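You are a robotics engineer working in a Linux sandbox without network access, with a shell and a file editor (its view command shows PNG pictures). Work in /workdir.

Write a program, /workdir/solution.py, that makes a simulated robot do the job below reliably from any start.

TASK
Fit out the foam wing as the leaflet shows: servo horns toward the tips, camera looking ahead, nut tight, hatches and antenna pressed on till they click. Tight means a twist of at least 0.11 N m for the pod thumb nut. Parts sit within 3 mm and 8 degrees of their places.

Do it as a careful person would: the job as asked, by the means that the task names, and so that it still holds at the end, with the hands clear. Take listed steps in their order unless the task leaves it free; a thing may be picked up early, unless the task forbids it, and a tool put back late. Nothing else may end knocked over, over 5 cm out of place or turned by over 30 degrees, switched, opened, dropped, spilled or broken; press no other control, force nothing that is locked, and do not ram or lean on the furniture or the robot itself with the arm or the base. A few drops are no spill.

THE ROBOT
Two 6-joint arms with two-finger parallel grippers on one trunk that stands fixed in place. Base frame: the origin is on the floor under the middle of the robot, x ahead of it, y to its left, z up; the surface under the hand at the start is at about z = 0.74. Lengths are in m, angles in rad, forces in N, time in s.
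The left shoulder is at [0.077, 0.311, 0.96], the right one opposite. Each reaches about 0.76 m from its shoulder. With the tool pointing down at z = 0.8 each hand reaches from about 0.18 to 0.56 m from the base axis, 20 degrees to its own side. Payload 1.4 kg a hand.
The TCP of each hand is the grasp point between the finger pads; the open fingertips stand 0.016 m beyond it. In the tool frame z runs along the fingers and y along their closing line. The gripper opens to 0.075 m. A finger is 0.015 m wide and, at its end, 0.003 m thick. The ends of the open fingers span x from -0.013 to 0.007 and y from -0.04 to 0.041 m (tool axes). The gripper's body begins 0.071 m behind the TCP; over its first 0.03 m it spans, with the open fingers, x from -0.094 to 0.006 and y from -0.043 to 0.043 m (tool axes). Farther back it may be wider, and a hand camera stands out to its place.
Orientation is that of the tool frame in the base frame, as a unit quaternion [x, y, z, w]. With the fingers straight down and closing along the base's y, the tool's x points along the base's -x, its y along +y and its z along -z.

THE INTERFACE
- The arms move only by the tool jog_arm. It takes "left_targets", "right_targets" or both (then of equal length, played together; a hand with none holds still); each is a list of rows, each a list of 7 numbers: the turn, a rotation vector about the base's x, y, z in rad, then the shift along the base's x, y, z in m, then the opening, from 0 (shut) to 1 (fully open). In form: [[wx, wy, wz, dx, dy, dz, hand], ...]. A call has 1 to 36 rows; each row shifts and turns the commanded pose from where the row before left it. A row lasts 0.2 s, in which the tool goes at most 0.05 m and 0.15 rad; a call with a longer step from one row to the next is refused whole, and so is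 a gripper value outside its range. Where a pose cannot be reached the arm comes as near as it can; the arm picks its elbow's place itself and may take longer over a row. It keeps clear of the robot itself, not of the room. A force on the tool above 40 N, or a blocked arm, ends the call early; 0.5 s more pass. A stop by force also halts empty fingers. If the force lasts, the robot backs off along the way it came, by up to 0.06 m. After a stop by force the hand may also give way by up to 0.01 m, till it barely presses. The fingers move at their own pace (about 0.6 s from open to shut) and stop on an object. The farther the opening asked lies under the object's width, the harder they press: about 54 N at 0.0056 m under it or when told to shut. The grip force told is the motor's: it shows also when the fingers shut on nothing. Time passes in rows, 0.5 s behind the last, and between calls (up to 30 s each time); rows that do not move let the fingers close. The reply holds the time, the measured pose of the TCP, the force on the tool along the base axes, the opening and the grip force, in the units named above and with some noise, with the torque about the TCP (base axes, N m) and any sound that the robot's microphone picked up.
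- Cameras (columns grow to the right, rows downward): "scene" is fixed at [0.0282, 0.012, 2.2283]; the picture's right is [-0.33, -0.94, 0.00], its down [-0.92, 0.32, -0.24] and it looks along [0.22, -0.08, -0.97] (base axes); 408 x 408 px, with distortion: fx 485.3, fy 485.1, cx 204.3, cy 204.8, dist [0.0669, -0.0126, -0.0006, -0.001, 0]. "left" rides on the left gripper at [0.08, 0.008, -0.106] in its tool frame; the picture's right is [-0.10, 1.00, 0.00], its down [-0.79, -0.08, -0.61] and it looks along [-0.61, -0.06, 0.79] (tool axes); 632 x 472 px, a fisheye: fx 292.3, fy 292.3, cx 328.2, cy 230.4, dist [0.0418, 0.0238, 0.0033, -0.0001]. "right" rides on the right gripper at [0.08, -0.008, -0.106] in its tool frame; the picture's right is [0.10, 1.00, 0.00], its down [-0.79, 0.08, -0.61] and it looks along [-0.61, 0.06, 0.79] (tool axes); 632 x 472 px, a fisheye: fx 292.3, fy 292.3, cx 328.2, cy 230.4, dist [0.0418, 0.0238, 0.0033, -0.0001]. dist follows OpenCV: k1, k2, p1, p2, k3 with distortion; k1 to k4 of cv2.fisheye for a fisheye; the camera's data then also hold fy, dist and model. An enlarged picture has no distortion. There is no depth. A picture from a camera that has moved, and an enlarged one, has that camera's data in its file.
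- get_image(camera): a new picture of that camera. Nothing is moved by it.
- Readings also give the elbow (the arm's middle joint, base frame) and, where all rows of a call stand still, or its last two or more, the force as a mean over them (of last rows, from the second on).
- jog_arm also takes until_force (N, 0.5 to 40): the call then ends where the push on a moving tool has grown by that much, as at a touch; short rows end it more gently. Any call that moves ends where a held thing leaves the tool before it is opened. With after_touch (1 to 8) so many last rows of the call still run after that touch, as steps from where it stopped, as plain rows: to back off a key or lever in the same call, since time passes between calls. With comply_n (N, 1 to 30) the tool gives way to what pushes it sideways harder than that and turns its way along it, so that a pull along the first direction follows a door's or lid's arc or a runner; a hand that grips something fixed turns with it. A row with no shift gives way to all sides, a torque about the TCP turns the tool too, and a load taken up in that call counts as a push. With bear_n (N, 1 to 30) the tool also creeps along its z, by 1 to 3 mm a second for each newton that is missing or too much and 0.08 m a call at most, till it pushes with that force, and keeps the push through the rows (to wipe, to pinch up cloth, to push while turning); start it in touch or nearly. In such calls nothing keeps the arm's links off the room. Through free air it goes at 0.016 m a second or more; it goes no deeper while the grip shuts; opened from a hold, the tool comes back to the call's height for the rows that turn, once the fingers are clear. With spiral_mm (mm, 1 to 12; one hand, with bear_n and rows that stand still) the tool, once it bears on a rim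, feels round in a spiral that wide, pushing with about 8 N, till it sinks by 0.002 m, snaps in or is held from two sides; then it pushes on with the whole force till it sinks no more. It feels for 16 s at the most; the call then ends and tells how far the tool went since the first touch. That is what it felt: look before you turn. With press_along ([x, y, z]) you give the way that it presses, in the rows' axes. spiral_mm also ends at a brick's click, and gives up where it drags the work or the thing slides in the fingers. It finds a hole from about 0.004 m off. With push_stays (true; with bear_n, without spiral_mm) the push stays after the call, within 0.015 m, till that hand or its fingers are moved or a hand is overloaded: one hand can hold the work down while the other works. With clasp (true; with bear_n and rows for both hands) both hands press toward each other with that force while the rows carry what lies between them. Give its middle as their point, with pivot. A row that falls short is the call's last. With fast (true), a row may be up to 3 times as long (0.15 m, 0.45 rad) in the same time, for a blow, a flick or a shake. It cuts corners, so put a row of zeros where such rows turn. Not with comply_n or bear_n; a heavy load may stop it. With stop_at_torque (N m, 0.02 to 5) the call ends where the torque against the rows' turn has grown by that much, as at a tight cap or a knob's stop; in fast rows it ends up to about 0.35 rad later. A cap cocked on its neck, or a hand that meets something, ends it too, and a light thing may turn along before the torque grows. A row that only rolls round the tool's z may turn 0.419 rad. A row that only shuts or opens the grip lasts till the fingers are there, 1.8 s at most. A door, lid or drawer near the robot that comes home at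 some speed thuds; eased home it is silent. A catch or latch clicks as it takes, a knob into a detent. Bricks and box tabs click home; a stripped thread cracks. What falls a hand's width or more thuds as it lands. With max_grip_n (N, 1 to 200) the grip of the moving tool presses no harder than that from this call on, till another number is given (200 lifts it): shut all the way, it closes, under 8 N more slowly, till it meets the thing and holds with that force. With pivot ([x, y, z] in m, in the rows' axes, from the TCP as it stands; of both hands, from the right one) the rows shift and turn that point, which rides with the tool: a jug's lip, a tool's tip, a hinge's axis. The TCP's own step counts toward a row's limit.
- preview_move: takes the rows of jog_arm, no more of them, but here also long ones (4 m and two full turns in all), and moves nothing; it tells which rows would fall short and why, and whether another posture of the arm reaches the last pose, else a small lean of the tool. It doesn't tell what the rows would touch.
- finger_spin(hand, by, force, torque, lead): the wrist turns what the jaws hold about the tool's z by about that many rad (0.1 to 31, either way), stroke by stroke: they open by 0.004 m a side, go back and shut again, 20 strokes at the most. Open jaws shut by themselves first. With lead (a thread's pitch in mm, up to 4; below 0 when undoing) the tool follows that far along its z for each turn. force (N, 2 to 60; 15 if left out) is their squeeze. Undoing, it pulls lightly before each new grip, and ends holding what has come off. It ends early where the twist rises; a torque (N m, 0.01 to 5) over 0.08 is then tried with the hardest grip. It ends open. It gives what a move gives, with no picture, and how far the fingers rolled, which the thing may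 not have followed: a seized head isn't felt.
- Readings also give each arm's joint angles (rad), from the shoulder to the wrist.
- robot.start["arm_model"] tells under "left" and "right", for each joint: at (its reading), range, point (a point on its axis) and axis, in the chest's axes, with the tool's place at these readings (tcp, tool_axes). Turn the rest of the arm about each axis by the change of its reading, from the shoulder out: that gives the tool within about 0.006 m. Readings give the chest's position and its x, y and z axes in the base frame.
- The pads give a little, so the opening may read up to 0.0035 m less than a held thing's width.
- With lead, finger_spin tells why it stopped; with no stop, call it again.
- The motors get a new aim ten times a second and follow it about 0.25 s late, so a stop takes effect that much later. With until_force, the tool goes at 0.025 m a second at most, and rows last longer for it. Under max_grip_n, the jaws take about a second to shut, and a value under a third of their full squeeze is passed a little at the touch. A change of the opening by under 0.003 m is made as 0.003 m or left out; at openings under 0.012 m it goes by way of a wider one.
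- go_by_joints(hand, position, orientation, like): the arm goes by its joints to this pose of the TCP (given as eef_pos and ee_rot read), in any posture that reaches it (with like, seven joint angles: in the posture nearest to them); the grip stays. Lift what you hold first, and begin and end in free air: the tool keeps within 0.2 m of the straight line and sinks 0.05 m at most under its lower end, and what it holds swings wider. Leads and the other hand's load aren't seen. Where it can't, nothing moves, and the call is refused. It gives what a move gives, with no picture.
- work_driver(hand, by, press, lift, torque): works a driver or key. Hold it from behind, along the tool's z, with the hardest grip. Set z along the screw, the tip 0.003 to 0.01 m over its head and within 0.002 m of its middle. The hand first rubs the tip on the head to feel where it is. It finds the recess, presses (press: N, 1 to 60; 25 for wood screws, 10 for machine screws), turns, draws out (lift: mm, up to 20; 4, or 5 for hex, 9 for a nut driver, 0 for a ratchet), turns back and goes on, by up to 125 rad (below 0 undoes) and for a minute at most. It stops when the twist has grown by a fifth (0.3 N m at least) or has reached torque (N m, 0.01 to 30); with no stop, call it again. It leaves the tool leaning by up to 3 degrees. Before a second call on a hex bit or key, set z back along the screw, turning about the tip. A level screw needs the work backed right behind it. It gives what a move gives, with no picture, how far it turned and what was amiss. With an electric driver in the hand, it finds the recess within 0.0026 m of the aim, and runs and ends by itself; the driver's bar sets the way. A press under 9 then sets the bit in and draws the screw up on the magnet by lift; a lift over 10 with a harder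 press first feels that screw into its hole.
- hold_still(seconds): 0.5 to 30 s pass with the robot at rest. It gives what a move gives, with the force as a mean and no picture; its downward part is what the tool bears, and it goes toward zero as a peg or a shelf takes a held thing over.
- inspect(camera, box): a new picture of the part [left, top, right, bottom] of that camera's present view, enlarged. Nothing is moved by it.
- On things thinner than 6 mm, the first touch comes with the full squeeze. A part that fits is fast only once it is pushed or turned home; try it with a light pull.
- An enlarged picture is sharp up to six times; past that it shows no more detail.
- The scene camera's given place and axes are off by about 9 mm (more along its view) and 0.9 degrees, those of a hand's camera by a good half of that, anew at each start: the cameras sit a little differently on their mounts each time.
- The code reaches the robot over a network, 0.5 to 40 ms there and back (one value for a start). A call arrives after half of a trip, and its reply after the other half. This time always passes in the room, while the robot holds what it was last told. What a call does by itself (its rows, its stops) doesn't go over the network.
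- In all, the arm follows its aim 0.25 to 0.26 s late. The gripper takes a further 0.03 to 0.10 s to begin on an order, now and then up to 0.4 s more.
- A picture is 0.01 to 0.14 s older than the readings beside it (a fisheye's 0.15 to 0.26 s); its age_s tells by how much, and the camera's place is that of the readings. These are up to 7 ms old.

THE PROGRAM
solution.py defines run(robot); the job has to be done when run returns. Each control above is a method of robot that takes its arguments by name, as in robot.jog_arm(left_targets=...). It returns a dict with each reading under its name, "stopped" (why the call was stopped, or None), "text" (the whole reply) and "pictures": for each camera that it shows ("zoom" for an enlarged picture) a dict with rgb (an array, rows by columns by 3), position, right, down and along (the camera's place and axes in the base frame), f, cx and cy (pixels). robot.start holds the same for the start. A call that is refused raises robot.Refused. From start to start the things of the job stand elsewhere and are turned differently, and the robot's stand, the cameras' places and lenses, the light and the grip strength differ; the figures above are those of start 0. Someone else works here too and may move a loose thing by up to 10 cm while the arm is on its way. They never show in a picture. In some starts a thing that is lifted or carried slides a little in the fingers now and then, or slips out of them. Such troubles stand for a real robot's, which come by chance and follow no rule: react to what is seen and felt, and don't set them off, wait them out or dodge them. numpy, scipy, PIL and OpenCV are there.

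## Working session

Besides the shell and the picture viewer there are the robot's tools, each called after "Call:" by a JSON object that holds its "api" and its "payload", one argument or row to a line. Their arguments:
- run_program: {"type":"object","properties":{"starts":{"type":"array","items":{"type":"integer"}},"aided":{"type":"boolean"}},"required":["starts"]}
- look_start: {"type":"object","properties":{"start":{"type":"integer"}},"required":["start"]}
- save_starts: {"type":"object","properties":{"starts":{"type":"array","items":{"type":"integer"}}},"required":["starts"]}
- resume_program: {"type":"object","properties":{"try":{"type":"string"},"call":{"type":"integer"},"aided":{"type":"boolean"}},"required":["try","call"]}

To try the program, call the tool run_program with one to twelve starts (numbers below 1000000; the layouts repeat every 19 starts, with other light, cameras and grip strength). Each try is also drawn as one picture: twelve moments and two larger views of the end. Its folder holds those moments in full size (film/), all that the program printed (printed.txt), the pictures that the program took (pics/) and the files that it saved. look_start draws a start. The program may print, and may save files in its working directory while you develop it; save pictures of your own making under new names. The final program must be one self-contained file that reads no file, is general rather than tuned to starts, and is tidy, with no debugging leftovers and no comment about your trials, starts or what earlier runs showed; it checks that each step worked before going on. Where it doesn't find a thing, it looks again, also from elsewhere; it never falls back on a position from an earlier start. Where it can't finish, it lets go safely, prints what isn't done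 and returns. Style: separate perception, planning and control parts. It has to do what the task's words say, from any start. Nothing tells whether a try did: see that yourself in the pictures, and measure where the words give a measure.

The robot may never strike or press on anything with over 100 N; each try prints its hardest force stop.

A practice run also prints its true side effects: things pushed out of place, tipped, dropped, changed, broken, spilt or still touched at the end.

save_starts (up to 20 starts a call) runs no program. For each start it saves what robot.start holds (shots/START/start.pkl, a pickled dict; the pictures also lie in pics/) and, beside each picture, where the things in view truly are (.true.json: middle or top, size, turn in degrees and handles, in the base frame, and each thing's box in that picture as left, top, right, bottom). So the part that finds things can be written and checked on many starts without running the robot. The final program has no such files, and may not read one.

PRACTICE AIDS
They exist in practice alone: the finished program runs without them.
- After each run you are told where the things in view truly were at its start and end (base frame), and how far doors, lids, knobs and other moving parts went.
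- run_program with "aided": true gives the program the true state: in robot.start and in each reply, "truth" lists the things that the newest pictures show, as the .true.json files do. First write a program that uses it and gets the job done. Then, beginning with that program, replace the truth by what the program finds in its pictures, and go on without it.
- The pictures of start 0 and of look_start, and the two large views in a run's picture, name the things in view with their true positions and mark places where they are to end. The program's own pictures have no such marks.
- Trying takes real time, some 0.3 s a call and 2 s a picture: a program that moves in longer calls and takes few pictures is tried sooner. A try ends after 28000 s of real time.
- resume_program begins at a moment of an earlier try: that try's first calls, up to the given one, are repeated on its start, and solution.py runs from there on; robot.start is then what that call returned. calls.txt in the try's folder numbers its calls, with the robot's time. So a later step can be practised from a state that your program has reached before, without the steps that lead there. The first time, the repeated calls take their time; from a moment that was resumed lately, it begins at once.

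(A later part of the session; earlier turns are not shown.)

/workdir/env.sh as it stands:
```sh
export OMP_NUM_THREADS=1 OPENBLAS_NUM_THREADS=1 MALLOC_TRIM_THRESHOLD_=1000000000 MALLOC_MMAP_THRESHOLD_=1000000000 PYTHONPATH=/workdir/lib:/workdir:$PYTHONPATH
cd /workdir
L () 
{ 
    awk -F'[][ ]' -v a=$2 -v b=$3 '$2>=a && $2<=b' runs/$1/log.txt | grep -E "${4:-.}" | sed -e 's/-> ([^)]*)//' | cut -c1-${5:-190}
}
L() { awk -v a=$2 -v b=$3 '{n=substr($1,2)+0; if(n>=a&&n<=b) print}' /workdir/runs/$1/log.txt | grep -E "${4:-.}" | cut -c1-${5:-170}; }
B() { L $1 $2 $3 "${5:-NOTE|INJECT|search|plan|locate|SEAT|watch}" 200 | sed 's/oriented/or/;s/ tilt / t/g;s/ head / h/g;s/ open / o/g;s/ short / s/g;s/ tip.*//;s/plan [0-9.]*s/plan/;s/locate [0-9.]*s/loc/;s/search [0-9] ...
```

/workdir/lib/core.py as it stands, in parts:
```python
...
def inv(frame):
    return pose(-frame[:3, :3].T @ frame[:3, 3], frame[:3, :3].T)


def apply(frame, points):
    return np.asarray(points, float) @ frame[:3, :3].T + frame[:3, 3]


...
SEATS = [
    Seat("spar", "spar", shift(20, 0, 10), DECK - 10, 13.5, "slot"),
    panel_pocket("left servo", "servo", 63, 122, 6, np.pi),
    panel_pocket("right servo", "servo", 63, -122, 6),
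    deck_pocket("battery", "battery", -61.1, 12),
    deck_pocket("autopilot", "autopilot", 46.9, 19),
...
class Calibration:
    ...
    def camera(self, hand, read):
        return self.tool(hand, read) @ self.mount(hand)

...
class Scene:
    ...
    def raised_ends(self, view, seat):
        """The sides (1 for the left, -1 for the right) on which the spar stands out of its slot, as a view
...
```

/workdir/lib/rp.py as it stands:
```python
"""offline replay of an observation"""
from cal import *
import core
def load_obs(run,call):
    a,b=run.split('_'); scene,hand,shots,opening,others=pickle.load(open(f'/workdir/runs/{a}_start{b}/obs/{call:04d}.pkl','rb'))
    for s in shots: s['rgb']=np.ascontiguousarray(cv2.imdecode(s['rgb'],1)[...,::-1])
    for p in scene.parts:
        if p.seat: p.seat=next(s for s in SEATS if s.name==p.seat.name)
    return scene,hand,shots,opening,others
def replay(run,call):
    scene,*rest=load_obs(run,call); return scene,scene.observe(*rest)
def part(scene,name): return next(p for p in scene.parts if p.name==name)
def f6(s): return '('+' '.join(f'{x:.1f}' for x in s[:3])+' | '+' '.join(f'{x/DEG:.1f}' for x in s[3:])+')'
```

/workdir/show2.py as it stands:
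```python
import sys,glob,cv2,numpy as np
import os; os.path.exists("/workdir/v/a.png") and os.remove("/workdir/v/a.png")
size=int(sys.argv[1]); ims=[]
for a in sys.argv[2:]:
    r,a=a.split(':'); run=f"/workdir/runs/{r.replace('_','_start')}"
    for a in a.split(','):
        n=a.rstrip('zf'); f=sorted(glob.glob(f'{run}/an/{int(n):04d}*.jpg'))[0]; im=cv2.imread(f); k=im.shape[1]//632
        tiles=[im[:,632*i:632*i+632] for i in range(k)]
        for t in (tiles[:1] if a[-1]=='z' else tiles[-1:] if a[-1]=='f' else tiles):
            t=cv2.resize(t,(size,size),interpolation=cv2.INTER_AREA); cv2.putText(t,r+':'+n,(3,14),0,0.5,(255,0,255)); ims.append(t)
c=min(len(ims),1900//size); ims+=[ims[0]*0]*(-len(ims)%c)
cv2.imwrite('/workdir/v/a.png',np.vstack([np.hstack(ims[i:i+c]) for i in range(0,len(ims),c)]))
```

Call:
{"api": "run_program", "payload": {
  "starts": [120,121,122,123,124,125],
  "aided": true
}}

```text
start 120: the program ran to its end; ended at 545 s after 280 calls; force stops 0; side effects: none; picture: runs/034_start120/film.png
truly, at the start (base frame, m): foam wing middle [0.459, -0.018, 0.758], turned -88.0 degrees; carbon spar middle [0.46, -0.304, 0.75], turned -3.0 degrees; wing battery middle [0.356, 0.37, 0.756], turned -90.0 degrees; radio receiver middle [0.336, 0.31, 0.751], turned -90.0 degrees; autopilot module middle [0.425, 0.382, 0.752], turned -81.0 degrees; motor driver middle [0.39, 0.312, 0.751], turned 96.0 degrees; wing camera middle [0.482, 0.324, 0.757], turned -96.0 degrees; satellite receiver middle [0.436, 0.308, 0.752], turned -90.0 degrees; video transmitter middle [0.494, 0.37, 0.755], turned -90.0 degrees; servo middle [0.34, 0.256, 0.756], turned -90.0 degrees; servo middle [0.396, 0.256, 0.756], turned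 -90.0 degrees; wing fin middle [0.471, 0.258, 0.783], turned -90.0 degrees; wing fin middle [0.553, 0.258, 0.783], turned -90.0 degrees; motor pod middle [0.548, 0.34, 0.759], turned -90.0 degrees; nose hatch middle [0.387, -0.36, 0.753], turned -93.0 degrees; tail hatch middle [0.515, -0.367, 0.752], turned -93.0 degrees
truly, at the end (base frame, m): foam wing middle [0.318, -0.017, 0.758], turned -87.0 degrees; carbon spar middle [0.336, -0.016, 0.756], turned 93.0 degrees; wing battery middle [0.356, 0.37, 0.756], turned -90.0 degrees; radio receiver middle [0.336, 0.31, 0.751], turned -90.0 degrees; autopilot module middle [0.425, 0.382, 0.752], turned -81.0 degrees; motor driver middle [0.39, 0.312, 0.751], turned 96.0 degrees; wing camera middle [0.482, 0.324, 0.757], turned -96.0 degrees; satellite receiver middle [0.436, 0.308, 0.752], turned -90.0 degrees; video transmitter middle [0.494, 0.37, 0.755], turned -90.0 degrees; servo middle [0.34, 0.256, 0.756], turned -90.0 degrees; servo middle [0.396, 0.256, 0.756], turned -90.0 degrees; wing fin middle [0.511, -0.241, 0.742], turned 79.0 degrees; wing fin middle [0.553, 0.258, 0.783], turned -90.0 degrees; motor pod middle [0.548, 0.34, 0.759], turned -90.0 degrees; nose hatch middle [0.387, -0.361, 0.753], turned -93.0 degrees; tail hatch middle [0.515, -0.367, 0.752], turned -93.0 degrees
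CRASH )
                                                                ~~^^^^^^^^^^^^^^^^^^
  File "/workdir/lib/devrun.py", line 21, in _
    if time.time()-T0>ST.get('cap',3600): raise SystemError('time cap')
                                          ^^^^^^^^^^^^^^^^^^^^^^^^^^^^^
SystemError: time cap

start 121: the program ran to its end; ended at 364 s after 181 calls; force stops 0; side effects: none; picture: runs/034_start121/film.png
truly, at the start (base frame, m): foam wing middle [0.344, -0.067, 0.758], turned -89.0 degrees; carbon spar middle [0.379, -0.374, 0.75], turned 8.0 degrees; wing battery middle [0.256, 0.32, 0.756], turned -90.0 degrees; radio receiver middle [0.236, 0.243, 0.751], turned -150.0 degrees; autopilot module middle [0.346, 0.32, 0.752], turned -21.0 degrees; motor driver middle [0.274, 0.372, 0.747], turned -174.0 degrees; wing camera middle [0.189, 0.265, 0.753], turned 94.0 degrees; satellite receiver middle [0.336, 0.258, 0.752], turned -90.0 degrees; video transmitter middle [0.394, 0.32, 0.755], turned -90.0 degrees; servo middle [0.24, 0.206, 0.756], turned -90.0 degrees; servo middle [0.296, 0.206, 0.756], turned -90.0 degrees; wing fin middle [0.371, 0.208, 0.783], turned -90.0 degrees; wing fin middle [0.453, 0.208, 0.783], turned -90.0 degrees; motor pod middle [0.448, 0.29, 0.759], turned -90.0 degrees; nose hatch middle [0.318, -0.443, 0.753], turned -82.0 degrees; tail hatch middle [0.486, -0.414, 0.752], turned 81.0 degrees
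truly, at the end (base frame, m): foam wing middle [0.347, -0.066, 0.758], turned -88.0 degrees; carbon spar middle [0.364, -0.066, 0.756], turned 92.0 degrees; wing battery middle [0.256, 0.32, 0.756], turned -90.0 degrees; radio receiver middle [0.236, 0.243, 0.751], turned -150.0 degrees; autopilot module middle [0.346, 0.319, 0.752], turned -21.0 degrees; wing camera middle [0.188, 0.265, 0.753], turned 94.0 degrees; satellite receiver middle [0.336, 0.257, 0.752], turned -90.0 degrees; video transmitter middle [0.394, 0.319, 0.755], turned -90.0 degrees; servo middle [0.24, 0.206, 0.756], turned -90.0 degrees; servo middle [0.296, 0.205, 0.756], turned -90.0 degrees; wing fin middle [0.436, -0.002, 0.751], turned 165.0 degrees; wing fin middle [0.439, -0.265, 0.782], turned -89.0 degrees; motor pod middle [0.448, 0.289, 0.759], turned -90.0 degrees; nose hatch middle [0.318, -0.442, 0.753], turned -82.0 degrees; tail hatch middle [0.486, -0.412, 0.752], turned 82.0 degrees; pod thumb nut middle [0.398, -0.508, 0.75], turned 102.0 degrees
NOT DONE []

start 122: the program ran to its end; ended at 142 s after 76 calls; force stops 0; side effects: wing spar is still touched; picture: runs/034_start122/film.png
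truly, at the start (base frame, m): foam wing middle [0.471, -0.03, 0.758], turned -90.0 degrees; carbon spar middle [0.462, -0.336, 0.75], turned 0.0 degrees; wing battery middle [0.386, 0.406, 0.756], turned -102.0 degrees; radio receiver middle [0.354, 0.351, 0.751], turned -102.0 degrees; autopilot module middle [0.469, 0.374, 0.752], turned -52.0 degrees; motor driver middle [0.396, 0.342, 0.751], turned -102.0 degrees; wing camera middle [0.507, 0.316, 0.757], turned -102.0 degrees; satellite receiver middle [0.451, 0.328, 0.752], turned -102.0 degrees; video transmitter middle [0.521, 0.376, 0.755], turned -102.0 degrees; servo middle [0.346, 0.298, 0.756], turned -102.0 degrees; servo middle [0.385, 0.287, 0.756], turned 40.0 degrees; wing fin middle [0.474, 0.272, 0.783], turned -102.0 degrees; wing fin middle [0.554, 0.254, 0.783], turned -102.0 degrees; motor pod middle [0.567, 0.335, 0.759], turned -102.0 degrees; nose hatch middle [0.391, -0.396, 0.753], turned -90.0 degrees; tail hatch middle [0.551, -0.456, 0.752], turned -71.0 degrees
truly, at the end (base frame, m): foam wing middle [0.329, -0.022, 0.758], turned -92.0 degrees; carbon spar middle [0.38, -0.004, 0.932], turned 121.0 degrees; wing battery middle [0.386, 0.406, 0.756], turned -102.0 degrees; radio receiver middle [0.354, 0.351, 0.751], turned -102.0 degrees; autopilot module middle [0.469, 0.374, 0.752], turned -52.0 degrees; motor driver middle [0.396, 0.342, 0.751], turned -102.0 degrees; wing camera middle [0.507, 0.316, 0.757], turned -102.0 degrees; satellite receiver middle [0.451, 0.328, 0.752], turned -102.0 degrees; video transmitter middle [0.521, 0.376, 0.755], turned -102.0 degrees; servo middle [0.346, 0.298, 0.756], turned -102.0 degrees; servo middle [0.385, 0.287, 0.756],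 turned 40.0 degrees; wing fin middle [0.474, 0.272, 0.783], turned -102.0 degrees; wing fin middle [0.554, 0.254, 0.783], turned -102.0 degrees; motor pod middle [0.567, 0.335, 0.759], turned -102.0 degrees; nose hatch middle [0.391, -0.396, 0.753], turned -90.0 degrees; tail hatch middle [0.551, -0.456, 0.752], turned -71.0 degrees
NOT DONE ['spar', 'right fin']

start 123: the program ran to its end; ended at 214 s after 128 calls; force stops 0; side effects: none; picture: runs/034_start123/film.png
truly, at the start (base frame, m): foam wing middle [0.404, -0.122, 0.758], turned -89.0 degrees; carbon spar middle [0.383, -0.405, 0.75], turned 8.0 degrees; wing battery middle [0.306, 0.276, 0.756], turned -92.0 degrees; radio receiver middle [0.285, 0.217, 0.751], turned -92.0 degrees; autopilot module middle [0.386, 0.274, 0.752], turned -92.0 degrees; motor driver middle [0.329, 0.216, 0.751], turned -92.0 degrees; wing camera middle [0.442, 0.211, 0.757], turned -92.0 degrees; satellite receiver middle [0.385, 0.212, 0.752], turned -92.0 degrees; video transmitter middle [0.444, 0.273, 0.755], turned -92.0 degrees; servo middle [0.287, 0.163, 0.756], turned -92.0 degrees; servo middle [0.343, 0.161, 0.756], turned -92.0 degrees; wing fin middle [0.418, 0.161, 0.783], turned -92.0 degrees; wing fin middle [0.5, 0.159, 0.783], turned -92.0 degrees; motor pod middle [0.497, 0.241, 0.759], turned -92.0 degrees; nose hatch middle [0.322, -0.474, 0.753], turned -82.0 degrees; tail hatch middle [0.499, -0.48, 0.752], turned 175.0 degrees
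truly, at the end (base frame, m): foam wing middle [0.408, -0.118, 0.758], turned -88.0 degrees; carbon spar middle [0.426, -0.117, 0.756], turned 92.0 degrees; wing battery middle [0.306, 0.276, 0.756], turned -92.0 degrees; radio receiver middle [0.285, 0.217, 0.751], turned -92.0 degrees; autopilot module middle [0.386, 0.274, 0.752], turned -92.0 degrees; motor driver middle [0.329, 0.216, 0.751], turned -92.0 degrees; wing camera middle [0.442, 0.21, 0.757], turned -92.0 degrees; satellite receiver middle [0.385, 0.212, 0.752], turned -92.0 degrees; video transmitter middle [0.444, 0.272, 0.755], turned -92.0 degrees; servo middle [0.287, 0.163, 0.756], turned -92.0 degrees; servo middle [0.343, 0.161, 0.756], turned -92.0 degrees; wing fin middle [0.625, -0.002, 0.742], turned 73.0 degrees; wing fin middle [0.501, -0.316, 0.782], turned -89.0 degrees; motor pod middle [0.497, 0.241, 0.759], turned -92.0 degrees; nose hatch middle [0.322, -0.474, 0.753], turned -82.0 degrees; tail hatch middle [0.499, -0.479, 0.752], turned 175.0 degrees
NOT DONE []

start 124: the program ran to its end; ended at 404 s after 235 calls; force stops 0; side effects: none; picture: runs/034_start124/film.png
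truly, at the start (base frame, m): foam wing middle [0.323, -0.132, 0.758], turned -90.0 degrees; carbon spar middle [0.376, -0.42, 0.75], turned -3.0 degrees; wing battery middle [0.264, 0.266, 0.756], turned -93.0 degrees; radio receiver middle [0.241, 0.207, 0.751], turned -93.0 degrees; autopilot module middle [0.344, 0.262, 0.752], turned -93.0 degrees; motor driver middle [0.501, 0.306, 0.749], turned 156.0 degrees; wing camera middle [0.398, 0.197, 0.757], turned -93.0 degrees; satellite receiver middle [0.341, 0.2, 0.752], turned -93.0 degrees; video transmitter middle [0.402, 0.259, 0.755], turned -93.0 degrees; servo middle [0.219, 0.152, 0.756], turned 29.0 degrees; servo middle [0.298, 0.15, 0.756], turned -93.0 degrees; wing fin middle [0.373, 0.148, 0.783], turned -93.0 degrees; wing fin middle [0.455, 0.144, 0.783], turned -93.0 degrees; motor pod middle [0.454, 0.226, 0.759], turned -93.0 degrees; nose hatch middle [0.302, -0.476, 0.753], turned -93.0 degrees; tail hatch middle [0.43, -0.483, 0.752], turned -93.0 degrees
truly, at the end (base frame, m): foam wing middle [0.327, -0.132, 0.758], turned -88.0 degrees; carbon spar middle [0.345, -0.132, 0.756], turned 92.0 degrees; wing battery middle [0.293, 0.266, 0.756], turned -94.0 degrees; radio receiver middle [0.269, 0.208, 0.751], turned -94.0 degrees; autopilot module middle [0.373, 0.261, 0.752], turned -94.0 degrees; motor driver middle [0.506, 0.32, 0.747], turned 158.0 degrees; wing camera middle [0.426, 0.196, 0.757], turned -94.0 degrees; satellite receiver middle [0.369, 0.2, 0.752], turned -94.0 degrees; video transmitter middle [0.431, 0.258, 0.755], turned -94.0 degrees; servo middle [0.247, 0.153, 0.756], turned 28.0 degrees; servo middle [0.326, 0.15, 0.756], turned -94.0 degrees; wing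 fin middle [0.488, -0.154, 0.747], turned 153.0 degrees; wing fin middle [0.418, -0.33, 0.782], turned -88.0 degrees; motor pod middle [0.483, 0.224, 0.759], turned -94.0 degrees; nose hatch middle [0.302, -0.476, 0.753], turned -93.0 degrees; tail hatch middle [0.43, -0.483, 0.752], turned -93.0 degrees
NOT DONE []

start 125: the program ran to its end; ended at 542 s after 290 calls; force stops 0; side effects: none; picture: runs/034_start125/film.png
truly, at the start (base frame, m): foam wing middle [0.269, 0.037, 0.758], turned -89.0 degrees; carbon spar middle [0.292, -0.255, 0.75], turned 2.0 degrees; wing battery middle [0.207, 0.422, 0.756], turned -90.0 degrees; radio receiver middle [0.187, 0.362, 0.751], turned -90.0 degrees; autopilot module middle [0.287, 0.422, 0.752], turned -90.0 degrees; motor driver middle [0.223, 0.372, 0.751], turned -56.0 degrees; wing camera middle [0.344, 0.36, 0.757], turned -90.0 degrees; satellite receiver middle [0.287, 0.36, 0.752], turned -90.0 degrees; video transmitter middle [0.345, 0.422, 0.755], turned -90.0 degrees; servo middle [0.191, 0.308, 0.756], turned -90.0 degrees; servo middle [0.233, 0.308, 0.756], turned 33.0 degrees; wing fin middle [0.322, 0.31, 0.783], turned -90.0 degrees; wing fin middle [0.404, 0.311, 0.783], turned -90.0 degrees; motor pod middle [0.399, 0.393, 0.759], turned -90.0 degrees; nose hatch middle [0.224, -0.318, 0.753], turned -88.0 degrees; tail hatch middle [0.352, -0.312, 0.752], turned -88.0 degrees
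truly, at the end (base frame, m): foam wing middle [0.326, 0.035, 0.758], turned -89.0 degrees; carbon spar middle [0.344, 0.033, 0.761], turned 91.0 degrees; wing battery middle [0.241, 0.422, 0.756], turned -91.0 degrees; autopilot module middle [0.321, 0.422, 0.752], turned -90.0 degrees; wing camera middle [0.378, 0.359, 0.757], turned -91.0 degrees; video transmitter middle [0.379, 0.421, 0.755], turned -91.0 degrees; wing fin middle [0.385, 0.022, 0.771], turned -12.0 degrees; motor pod middle [0.433, 0.391, 0.759], turned -90.0 degrees; nose hatch middle [0.224, -0.318, 0.753], turned -88.0 degrees; tail hatch middle [0.352, -0.312, 0.752], turned -88.0 degrees; pod thumb nut middle [0.256, -0.372, 0.75], turned 110.0 degrees; stubby antenna middle [0.414, -0.37, 0.752], turned 29.0 degrees; flying wing leaflet middle [0.579, -0.076, 0.873], turned -95.0 degrees; hatch tray middle [0.286, -0.323, 0.746], turned -88.0 degrees; wing gear tray middle [0.328, 0.372, 0.749], turned -91.0 degrees
CRASH )
                                                                ~~^^^^^^^^^^^^^^^^^^
  File "/workdir/lib/devrun.py", line 21, in _
    if time.time()-T0>ST.get('cap',3600): raise SystemError('time cap')
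                                          ^^^^^^^^^^^^^^^^^^^^^^^^^^^^^
SystemError: time cap
```

```bash
cd /workdir; source env.sh; for k in 120 122 125; do echo "== $k"; B 034_start$k 15 400 22 'NOTE|INJECT|plan|watch.*all|=====' 135; done
```

```text
== 120
[20] ===== spar real 122s cpu 28s mem 254
[34] plan spar spar 2.4 right t0 h-5 o14 s0.0 > right t0 h90 o12 s13.5
[47] INJECT spar 4 14 wing (106.6 -163.7 111.0)
[48] NOTE the spar slipped out of the fingers
[51] plan spar spar 6.4 right t0 h41 o14 s0.0 > right t0 h90 o12 s13.5
[65] ===== over spar real 247s cpu 46s mem 254
[95] plan spar spar 2.5 left t3 h-89 o14 s0.0 > left t0 h-88 o12 s13.5
[99] plan spar spar 34.8 left t16 h-88 o12 s0.0 > left t15 h-88 o12 s6.8
[109] NOTE the fingers did not close on the spar
[110] plan spar spar 17.1 right t2 h92 o12 s0.0 > right t0 h92 o12 s8.4
[114] plan spar spar 17.0 right t18 h92 o12 s0.0 > right t15 h92 o12 s8.4
[121] NOTE the fingers did not close on the spar
[122] plan spar spar 11.9 left t45 h-88 o12 s0.0 > left t45 h-88 o12 s10.1
[126] plan spar spar 41.7 left t17 h-88 o12 s0.0 > left t15 h-88 o12 s6.8
[133] NOTE the fingers did not close on the spar
[134] plan spar spar 12.0 left t45 h-88 o12 s0.0 > left t45 h-88 o12 s10.1
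[137] plan spar table 27.8 right t2 h92 o12 s0.0 > HANDOVER
[141] plan spar spar 17.9 left t2 h-88 o12 s0.0 > left t0 h-88 o12 s8.4
[145] plan spar spar 7.1 left t7 h-89 o12 s0.0 > left t0 h-88 o12 s13.5
[152] NOTE the fingers did not close on the spar
[153] plan spar spar 7.5 right t5 h92 o12 s0.0 > right t0 h92 o12 s11.8
[157] plan spar spar 18.1 left t2 h-88 o12 s0.0 > left t0 h-88 o12 s8.4
== 122
[20] ===== spar real 127s cpu 29s mem 254
[34] plan spar spar 2.4 right t0 h1 o14 s0.0 > right t0 h89 o12 s13.5
[46] INJECT spar 8 13 wing (62.7 -49.7 112.7)
[47] NOTE the spar slipped out of the fingers
[53] plan spar table 12.2 right t0 h57 o21 s0.0 > HANDOVER
[70] watch True (-3.3 -0.0 1.1 | 0.0 2.9 0.0) all (0.8 3.3 -2.1 | -0.1 -0.3 -2.9)
[76] NOTE there is no free way for the right arm
[76] NOTE there is no free way for the right arm
[76] NOTE there is no free way for the right arm
[76] NOTE there is no free way for the right arm
[76] NOTE there is no free way for the right arm
[76] NOTE there is no free way for the right arm
[76] NOTE there is no free way for the right arm
[76] NOTE there is no free way for the right arm
[76] NOTE there is no free way for the right arm
[76] NOTE there is no free way for the right arm
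[76] NOTE there is no free way for the right arm
[76] NOTE there is no free way for the right arm
[76] NOTE there is no free way for the right arm
[76] NOTE there is no free way for the right arm
[76] NOTE there is no free way for the right arm
[76] NOTE there is no free way for the right arm
== 125
[38] ===== spar real 156s cpu 35s mem 301
[51] plan spar spar 2.4 right t0 h2 o14 s0.0 > right t0 h91 o12 s13.5
[61] INJECT spar 5 13 wing (35.2 -155.2 126.7)
[62] NOTE the spar slipped out of the fingers
[73] plan spar spar 4.2 right t30 h36 o14 s0.0 > right t30 h91 o12 s13.5
[76] plan spar spar 6.2 right t0 h37 o14 s0.0 > right t0 h91 o12 s13.5
[79] plan spar spar 2.4 right t0 h37 o14 s0.0 > right t0 h90 o12 s13.5
[90] ===== over spar real 364s cpu 78s mem 301
[130] plan spar spar 16.5 left t3 h-90 o12 s0.0 > left t0 h-89 o12 s8.4
[133] plan spar spar 7.2 left t23 h-90 o12 s0.0 > left t15 h-90 o12 s11.8
[136] plan spar spar 10.9 right t43 h90 o12 s0.0 > right t45 h90 o12 s10.1
[140] plan spar table inf
[140] NOTE there is no way to take the spar
[144] plan spar spar 2.5 left t10 h-95 o14 s0.0 > left t15 h-89 o12 s13.5
[147] plan spar spar 2.4 left t0 h-90 o14 s0.0 > left t0 h-90 o12 s13.5
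[154] NOTE the fingers did not close on the spar
[155] plan spar spar 2.4 right t0 h90 o14 s0.0 > right t0 h90 o12 s13.5
[159] plan spar spar 3.5 right t1 h93 o14 s0.0 > right t30 h91 o12 s13.5
[169] NOTE the fingers did not close on the spar
[170] plan spar table 5.6 left t17 h-86 o14 s0.0 > left t15 h-45 o12 s0.0
[174] plan spar spar 2.4 right t0 h91 o14 s0.0 > right t0 h91 o12 s13.5
[185] NOTE the fingers did not close on the spar
```

```bash
cd /workdir; source env.sh; L 034_start122 62 76 '' 170 | grep -v NOTE | cut -d' ' -f1,3- | head -16;  for k in 121 123 124; do echo "== $k"; B 034_start$k 15 400 14 'NOTE|INJECT|plan|watch.*all|=====' 135; done
```

```text
[62 R 4r (0.2 0.1 45.1) -> (428.3 -123.6 807.0) F (-0.5 -0.7 -0.2) w10.8    
[64 look R wing (-0.0 0.4 -0.1 | -0.0 0.0 0.1) load 0.69 (-0.4 -0.2 -0.2 | 0.1 1.8 0.3)  
[65 R 13r (-45.0 123.4 124.1) -> (376.4 -0.6 940.5) F (0.3 0.7 -0.8) w10.8    
[67 look R wing (0.2 2.2 1.2 | -0.1 0.4 0.2) load 0.78 (-0.1 0.1 0.2 | -0.3 0.7 -0.1)  
[68 L 15r (129.2 -486.4 26.4) -> (407.3 29.5 987.8) F (0.9 0.2 -0.9) w21.7    
[70 look L wing (-1.4 -0.8 1.8 | 0.1 -0.2 -0.3)
[70 watch True (-3.3 -0.0 1.1 | 0.0 2.9 0.0) all (0.8 3.3 -2.1 | -0.1 -0.3 -2.9)
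[71 L 2r (-4.1 -19.3 -23.8) -> (404.6 7.7 966.5) F (-0.5 0.2 0.4) w21.7    
[72 L 2r (-3.3 -6.6 -6.9) -> (400.7 0.9 959.8) F (0.5 0.5 -0.5) w21.7    
[73 L 2r (0.0 -4.5 -3.8) -> (400.4 -3.3 956.4) F (0.4 -0.2 -0.3) w21.7    
[74 L 1r (0.0 0.0 0.0) -> (399.6 -3.1 956.1) F (-0.4 -0.2 0.3) w3.9    
[75 R 1r (0.0 0.0 0.0) -> (376.0 0.8 940.6) F (-1.2 0.2 -1.0) w20.8    
[76 R 5r (-31.9 -11.8 21.4) -> (345.2 -10.9 965.0) F (0.0 1.2 -1.7) w20.8    
[76 ===== right fin real 328s cpu 67s mem 254
[76 ===== end real 338s cpu 74s mem 254
== 121
[24] ===== spar real 150s cpu 51s mem 243
[24] plan spar spar 2.4 right t0 h8 o14 s0.0 > right t0 h91 o12 s13.5
[34] INJECT spar 3 13 wing (55.2 -204.3 115.4)
[35] NOTE the spar slipped out of the fingers
[44] plan spar table 12.8 right t3 h19 o21 s0.0 > HANDOVER
[53] plan spar table 13.3 right t9 h22 o21 s0.0 > HANDOVER
[62] plan spar table 13.5 right t15 h16 o21 s0.0 > HANDOVER
[84] watch True (1.5 -0.0 -0.1 | 0.0 -0.4 0.0) all (-0.8 -1.4 -2.2 | -0.1 3.2 0.4)
[97] ===== over spar real 481s cpu 137s mem 243
[119] ===== right fin real 550s cpu 142s mem 243
[119] plan right fin right fin 3.9 right t60 h-0 o13 s0.0 > right t60 h1 o12 s0.0
[119] plan right fin right fin 5.6 right t63 h-0 o13 s0.0 > right t60 h1 o12 s0.0
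[139] INJECT fin 6 15 wing (167.5 22.7 180.7)
[140] NOTE the fin slipped out of the fingers
== 123
[16] ===== spar real 103s cpu 25s mem 248
[16] plan spar spar 2.4 right t0 h8 o14 s0.0 > right t0 h91 o12 s13.5
[25] INJECT spar 2 13 wing (4.7 -218.6 113.9)
[26] NOTE the spar slipped out of the fingers
[29] plan spar spar 6.4 right t15 h16 o12 s0.0 > right t15 h91 o12 s11.8
[41] ===== over spar real 186s cpu 42s mem 248
[74] ===== right fin real 302s cpu 53s mem 248
[74] plan right fin right fin 2.7 right t45 h-1 o13 s0.0 > right t45 h1 o12 s0.0
[74] plan right fin right fin 3.9 right t60 h-2 o13 s0.0 > right t60 h1 o12 s0.0
[83] INJECT fin 6 15 wing (148.7 29.7 171.4)
[84] NOTE the fin slipped out of the fingers
[87] plan right fin table inf
[87] plan right fin right fin 3.9 right t60 h-1 o13 s0.0 > right t60 h1 o12 s0.0
[101] ===== over right fin real 396s cpu 69s mem 248
== 124
[32] ===== spar real 127s cpu 33s mem 248
[32] plan spar spar 2.4 right t0 h-2 o14 s0.0 > right t0 h92 o12 s13.5
[42] INJECT spar 8 14 wing (52.2 -72.1 112.2)
[43] NOTE the spar slipped out of the fingers
[46] plan spar table inf
[64] plan spar table 13.3 right t2 h47 o21 s0.0 > HANDOVER
[67] plan spar table 12.3 right t0 h41 o18 s0.0 > HANDOVER
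[84] watch True (1.3 0.0 -3.8 | -0.0 1.7 -0.0) all (-4.8 1.1 -5.7 | -3.5 6.2 1.7)
[94] ===== over spar real 411s cpu 103s mem 248
[98] NOTE the spar cannot be put in as it is held
[106] plan spar spar 2.4 right t0 h23 o14 s0.0 > right t0 h92 o12 s13.5
[110] plan spar spar 2.9 right t12 h29 o14 s0.0 > right t0 h91 o12 s13.5
[113] plan spar spar 2.4 right t4 h28 o14 s0.0 > right t0 h91 o12 s13.5
[125] ===== over spar real 527s cpu 126s mem 248
```

```bash
cd /workdir; source env.sh; L 034_start120 65 96 '' 150 | cut -d' ' -f1,3- | tail -26; ls runs/034_start120/an | tr '\n' ' ' | grep -o "00[7-9][0-9]" | tr '\n' ' '
```

```text
[71 look L wing (-0.3 -1.8 0.1 | -0.1 -0.0 -0.1)
[71 watch True (2.7 0.0 -8.3 | 0.0 5.6 -0.0)
[72 L 15r (5.2 248.4 12.1) -> (264.8 505.7 959.7) F (-0.8 -1.1 0.0) w74.9    
[73 R 4r (-0.9 0.6 -24.3) -> (355.7 5.8 790.8) F (-0.2 1.0 -0.5) w3.8  rel (-0.6 -5.4 25.3 | -3.7 -0.1 0.2)  
[75 look R wing (0.0 -0.6 -0.1 | -0.0 -0.0 0.0) load 0.81 (0.2 -1.1 0.4 | -2.0 -1.0 -0.3) rel (0.2 -6.0 24.3 | -2.7 1.9 0.6) TRUE (21.0 -0.7 42.
[76 R 3r (-0.5 2.1 -1.3) -> (354.8 6.7 789.7) F (0.7 -0.2 0.3) w3.8  rel (-0.5 -4.5 23.3 | -2.8 0.6 -0.0)  
[77 R 2r (0.3 0.6 -3.1) -> (356.5 8.5 789.4) F (-0.6 0.6 0.0) w3.8  rel (1.7 -2.7 23.0 | -2.8 -0.3 0.2)  
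[78 R 2r (-1.4 -1.3 -3.1) -> (355.4 7.8 785.8) F (-0.1 -1.4 -1.3) w3.8  rel (0.3 -3.5 19.5 | -3.0 -0.3 -0.2)  
[79 R 2r (-0.3 -0.5 -3.0) -> (354.6 7.8 783.3) F (-1.3 -1.6 0.4) w3.8  rel (-0.3 -3.5 17.0 | -2.9 0.1 0.3)  
[80 R 2r (0.5 -0.5 -3.0) -> (356.1 7.2 782.5) F (-0.3 0.0 0.9) w3.8  rel (0.9 -3.9 16.1 | -2.7 -0.2 -0.4)  
[81 R 2r (-1.0 -0.0 -3.2) -> (355.5 8.6 781.6) F (-0.5 0.8 2.0) w3.8  rel (0.5 -2.7 15.2 | -3.0 -0.0 0.1)  
[82 R 2r (-0.5 -1.3 -3.0) -> (356.4 8.1 780.9) F (0.1 0.4 2.8) w3.8  rel (1.3 -3.1 14.5 | -2.9 -0.1 -0.0)  
[83 R 4r (-0.2 5.0 -1.5) -> (355.5 9.3 780.5) F (-1.1 -0.1 6.6) w3.8  rel (0.4 -2.1 14.5 | -3.4 0.1 0.1)  
[84 R 4r (-0.2 3.9 -1.3) -> (355.2 10.1 780.5) F (-0.6 -1.8 3.4) w3.8  rel (0.0 -1.4 14.7 | -3.9 0.2 -0.1)  
[85 R 4r (-0.2 3.1 -1.3) -> (355.0 10.6 780.0) F (-1.3 -1.4 5.0) w3.8  rel (-0.1 -0.8 14.0 | -3.5 0.1 -0.1)  
[86 R 4r (-0.0 0.4 0.2) -> (355.2 10.6 780.3) F (-0.3 -0.3 5.0) w3.8  rel (0.1 -0.7 14.1 | -3.1 -0.3 -0.2)  
[87 R 1r (0.0 0.0 0.0) -> (360.1 15.1 780.3) F (0.0 -0.6 1.6) w29.8    
[88 R 4r (-3.2 -0.1 45.1) -> (351.6 14.9 810.9) F (-0.9 -1.5 0.1) w30.1    
[89 R 2r (5.2 0.4 14.4) -> (354.7 17.2 825.6) F (1.4 1.7 -0.4) w30.1    
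[90 R 10r (-20.7 -38.2 15.3) -> (335.1 -14.6 842.8) F (0.9 0.9 0.2) w74.9    
[92 look R wing (9.6 0.5 1.1 | 0.2 0.1 -1.7)
[93 R 1r (-9.4 -3.2 -2.3) -> (329.1 -18.3 841.0) F (0.1 1.7 0.9) w74.9    
[95 look R wing (0.7 -0.7 0.0 | -0.0 -0.0 -0.2)
[95 SEAT spar True out 18.2 0.82 (5.5 0.3 15.6 | 1.3 -2.3 -0.8) TRUE (24.1 1.8 33.0) yaw 178 tilt 0 z [27, 39]
[95 plan 2.7s spar spar 2.5 left tilt 3 head -89 open 14 short 0.0 > left tilt 0 head -88 open 12 short 13.5 tip (0.0 -1.0 5.6) w 5.0
[96 R 13r (-52.0 -486.8 121.3) -> (263.4 -504.9 960.7) F (0.2 -0.1 -0.2) w74.9    
0071 0075 0092 0095 0099 
```

```bash
cd /workdir; source env.sh; B 034_start120 96 165 14 'SEAT|locate' 125; echo; B 034_start125 90 190 18 'SEAT|locate|watch|load' 140;  python3 show2.py 420 034_120:99z,114z,126z 034_125:130z,147z,159z | tail -1
```

```text
[99] SEAT spar True out 5.7 0.84 (-0.2 -0.4 4.4 | 0.7 -0.0 -0.0) T (24.1 1.8 33.0) y178 t0 z [27, 39]
[102] SEAT spar True out 8.4 0.86 (-0.2 -0.1 4.3 | 2.2 -0.0 -0.2) T (24.1 1.8 33.0) y178 t0 z [27, 39]
[114] SEAT spar True out 9.1 0.87 (-0.3 0.0 4.2 | -2.6 -0.0 0.2) T (20.0 -0.3 16.0) y-180 t0 z [10, 22]
[117] SEAT spar True out 9.3 0.86 (0.0 0.4 8.6 | 0.4 0.0 0.0) T (20.0 -0.3 16.0) y-180 t0 z [10, 22]
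[126] SEAT spar True out 5.7 0.86 (-0.3 0.5 2.7 | 1.6 0.1 -0.2) T (20.0 -0.3 16.0) y-180 t0 z [10, 22]
[129] SEAT spar True out 8.6 0.86 (-0.0 -0.0 8.5 | -0.0 -0.0 -0.1) T (20.0 -0.3 16.0) y-180 t0 z [10, 22]
[137] SEAT spar True out 5.4 0.86 (-0.2 0.6 2.5 | 1.5 0.1 -0.2) T (20.0 -0.3 16.0) y-180 t0 z [10, 22]
[141] SEAT spar True out 8.5 0.87 (-0.3 0.1 4.3 | -2.2 -0.0 0.1) T (20.0 -0.3 16.0) y-180 t0 z [10, 22]
[145] SEAT spar True out 22.1 0.86 (0.2 -0.1 9.3 | 6.7 -1.0 -0.5) T (20.0 -0.3 16.0) y-180 t0 z [10, 22]
[148] SEAT spar True out 19.4 0.87 (0.1 -0.2 9.2 | 5.3 -0.7 -0.3) T (20.0 -0.3 16.0) y-180 t0 z [10, 22]
[157] SEAT spar True out 8.5 0.87 (-0.3 0.1 4.3 | -2.2 -0.0 0.1) T (20.0 -0.9 16.0) y-180 t0 z [10, 22]
[161] SEAT spar True out 8.6 0.85 (-0.1 0.0 8.5 | 0.0 -0.0 0.1) T (20.0 -0.9 16.0) y-180 t0 z [10, 22]

[90] look R wing (0.2 -1.1 -3.8 | -0.6 0.2 0.2) load 0.85 (0.1 0.2 0.1 | -1.3 -0.5 -0.4) rel (1.4 -0.1 38.1 | 0.5 1.2 0.3) T (21.8 -12.3 59.
[93] watch True (9.4 0.0 -4.6 | 0.0 -1.3 -0.0)
[97] look R wing (2.0 -0.6 -0.5 | 0.1 -0.1 -0.2) load 0.81 (0.0 0.1 -0.0 | 1.0 -0.1 0.0) rel (1.9 -4.8 30.2 | -2.6 -0.7 0.1) T (21.9 -6.3 47
[130] SEAT spar True out 10.2 0.86 (0.5 -0.0 4.8 | -2.8 0.2 -0.1) T (20.0 -2.3 21.0) y-180 t4 z [10, 33]
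[133] SEAT spar True out 23.9 0.82 (0.2 -0.1 9.5 | 7.5 -1.1 -0.8) T (20.0 -2.3 21.0) y-180 t4 z [10, 33]
[136] SEAT spar True out 11.6 0.82 (-0.2 -1.3 8.0 | -1.9 0.2 0.1) T (20.0 -2.3 21.0) y-180 t4 z [10, 33]
[140] SEAT spar True out 3.4 0.82 (-2.9 -0.3 1.1 | -1.0 28.6 1.0) T (20.0 -2.3 21.0) y-180 t4 z [10, 33]
[147] loc spar True 0.70 (-9.3 -15.8 -15.3 | -1.7 -37.2 -170.9) up 1.00 or True
[150] loc spar True 0.72 (0.0 0.7 -0.0 | 0.0 0.0 0.0) up 1.00 or True
[159] loc spar True 0.72 (1.1 -17.5 31.9 | -31.3 -0.7 2.6) up 0.85 or True
[162] loc spar True 0.72 (1.7 -3.0 -1.5 | -0.2 -0.3 0.6) up 0.85 or True
[174] loc spar True 0.65 (-3.6 12.9 -26.0 | 31.5 0.9 -3.2) up 1.00 or True
[178] loc spar True 0.60 (0.6 9.8 -3.6 | -0.0 -0.0 -0.0) up 1.00 or True
[190] loc spar True 0.69 (-0.3 0.5 -0.1 | 0.0 0.0 -0.1) up 1.00 or True
```

View /workdir/v/a.png

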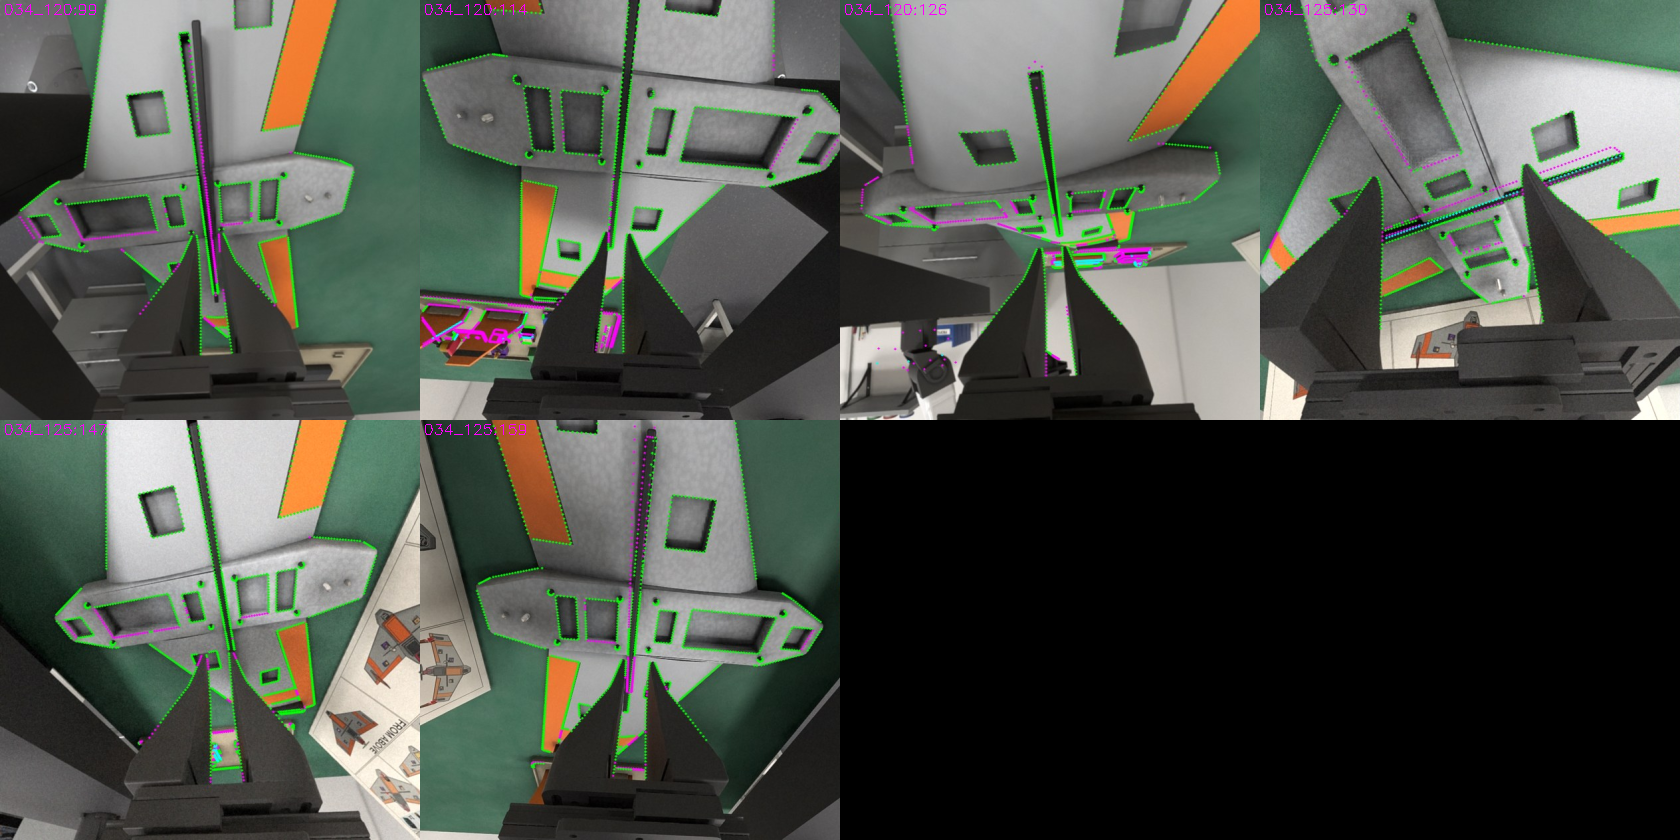

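```bash
cd /workdir; source env.sh; L 034_start125 104 130 '' 130 | cut -d' ' -f1,3- | head -30; ls runs/034_start125/an | tr '\n' ' ' | grep -o "01[0-2][0-9]" | tr '\n' ' '; cat > t32.py <<'E'
from rp import *
import glob
for f in sorted(glob.glob('runs/034_start125/obs/01[0-3]*'))[:8]:
    c=int(f[-8:-4]); sc,v=replay('034_125',c); print(c,v.hand,apply(inv(sc.wing),v.camera[:3,3]).round(),sc.raised_ends(v,SEATS[0]))
E
python3 t32.py
```

```text
[104 R 4r (1.1 -0.9 0.2) -> (354.1 40.2 782.9) F (-0.5 -0.2 -0.3) w4.0  rel (-1.1 -4.1 16.3 | -3.2 0.2 0.0)  
[105 R 4r (3.6 0.1 -1.5) -> (355.3 39.5 781.9) F (-0.6 -0.5 1.2) w4.0  rel (0.1 -4.8 15.3 | -2.9 0.1 -0.0)  
[106 R 4r (3.9 0.9 -0.3) -> (356.1 39.6 782.9) F (-0.1 -0.7 1.5) w4.0  rel (0.8 -4.7 16.3 | -3.4 0.5 0.1)  
[107 R 4r (-0.9 0.6 0.0) -> (356.5 41.8 782.3) F (0.9 2.4 1.5) w4.0  rel (1.3 -2.4 15.7 | -2.7 0.2 0.3)  
[108 R 4r (-5.3 -1.6 -0.0) -> (355.6 41.3 782.0) F (0.7 1.5 1.7) w4.0  rel (0.6 -2.7 15.2 | -2.1 -0.4 0.1)  
[109 R 4r (0.1 5.0 -2.3) -> (354.5 42.6 782.3) F (-0.7 -3.2 2.6) w4.0  rel (-0.7 -1.8 15.7 | -3.5 -0.2 -0.1)  
[110 R 4r (0.0 3.7 -2.7) -> (354.6 43.6 781.8) F (0.4 0.3 4.3) w4.0  rel (-0.6 -1.0 15.3 | -3.9 -0.1 -0.1)  
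[111 R 4r (-0.1 2.7 -2.2) -> (354.7 44.5 781.3) F (-0.2 -0.3 4.3) w4.0  rel (-0.5 0.0 14.8 | -3.7 -0.0 -0.1)  
[112 R 5r (-0.0 0.3 -0.7) -> (354.2 44.6 781.0) F (-0.8 -3.1 3.4) w4.0  rel (-1.0 0.3 14.4 | -3.2 -0.2 -0.3)  
[113 R 2r (-0.0 -0.0 -1.9) -> (354.8 44.7 781.4) F (1.5 0.9 2.7) w4.0  rel (-0.3 0.5 14.7 | -2.8 -0.1 -0.1)  
[114 R 2r (-0.6 -0.2 -2.3) -> (354.1 45.4 780.4) F (0.4 0.1 5.1) w4.0  rel (-1.0 1.2 13.8 | -2.9 -0.4 -0.1)  
[115 R 1r (0.0 0.0 0.0) -> (356.6 47.1 780.8) F (0.8 -0.1 4.6) w29.9    
[116 R 3r (-1.0 -0.0 45.0) -> (352.2 47.3 807.8) F (-2.0 -1.7 0.0) w29.9    
[117 R 2r (3.4 -0.2 18.0) -> (354.2 49.8 826.1) F (2.2 2.5 -0.1) w29.9    
[118 R 18r (-87.6 -550.8 132.9) -> (263.9 -504.8 960.8) F (-0.6 0.1 -0.4) w29.9    
[119 L 12r (37.2 -451.7 -147.6) -> (303.3 45.8 813.9) F (0.3 -1.0 1.4) w75.0    
[121 look L wing (5.7 0.6 -0.6 | 0.0 -0.0 -0.1)
[122 L 16r (39.4 -11.5 30.8) -> (343.0 34.9 841.5) F (-0.1 -0.2 0.7) w75.0    
[124 look L wing (0.3 0.0 -0.4 | 0.3 -0.5 0.2)
[125 L 22r (-28.0 -34.7 -25.5) -> (313.2 -0.7 817.3) F (-0.6 0.9 0.4) w75.0    
[127 look L wing (-1.1 0.3 0.4 | -0.3 0.3 -0.2)
[128 L 7r (-13.4 43.9 -5.6) -> (301.8 44.1 810.0) F (0.2 -0.5 0.4) w75.0    
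[130 look L wing (0.5 -0.2 0.1 | 0.1 0.1 -0.0)
[130 SEAT spar True out 10.2 0.86 (0.5 -0.0 4.8 | -2.8 0.2 -0.1) TRUE (20.0 -2.3 21.0) yaw -180 tilt 4 z [10, 33]
[130 plan 3.5s spar spar 16.5 left tilt 3 head -90 open 12 short 0.0 > left tilt 0 head -89 open 12 short 8.4 tip (0.0 55.2 
0121 0124 0127 121 left [-97.  44. 170.] None
124 left [ 78.  43. 199.] None
127 left [-86. -70. 175.] None
130 left [-99.  39. 168.] None
133 left [ 29.  33. 192.] None
136 left [ 26.  47. 217.] None
```

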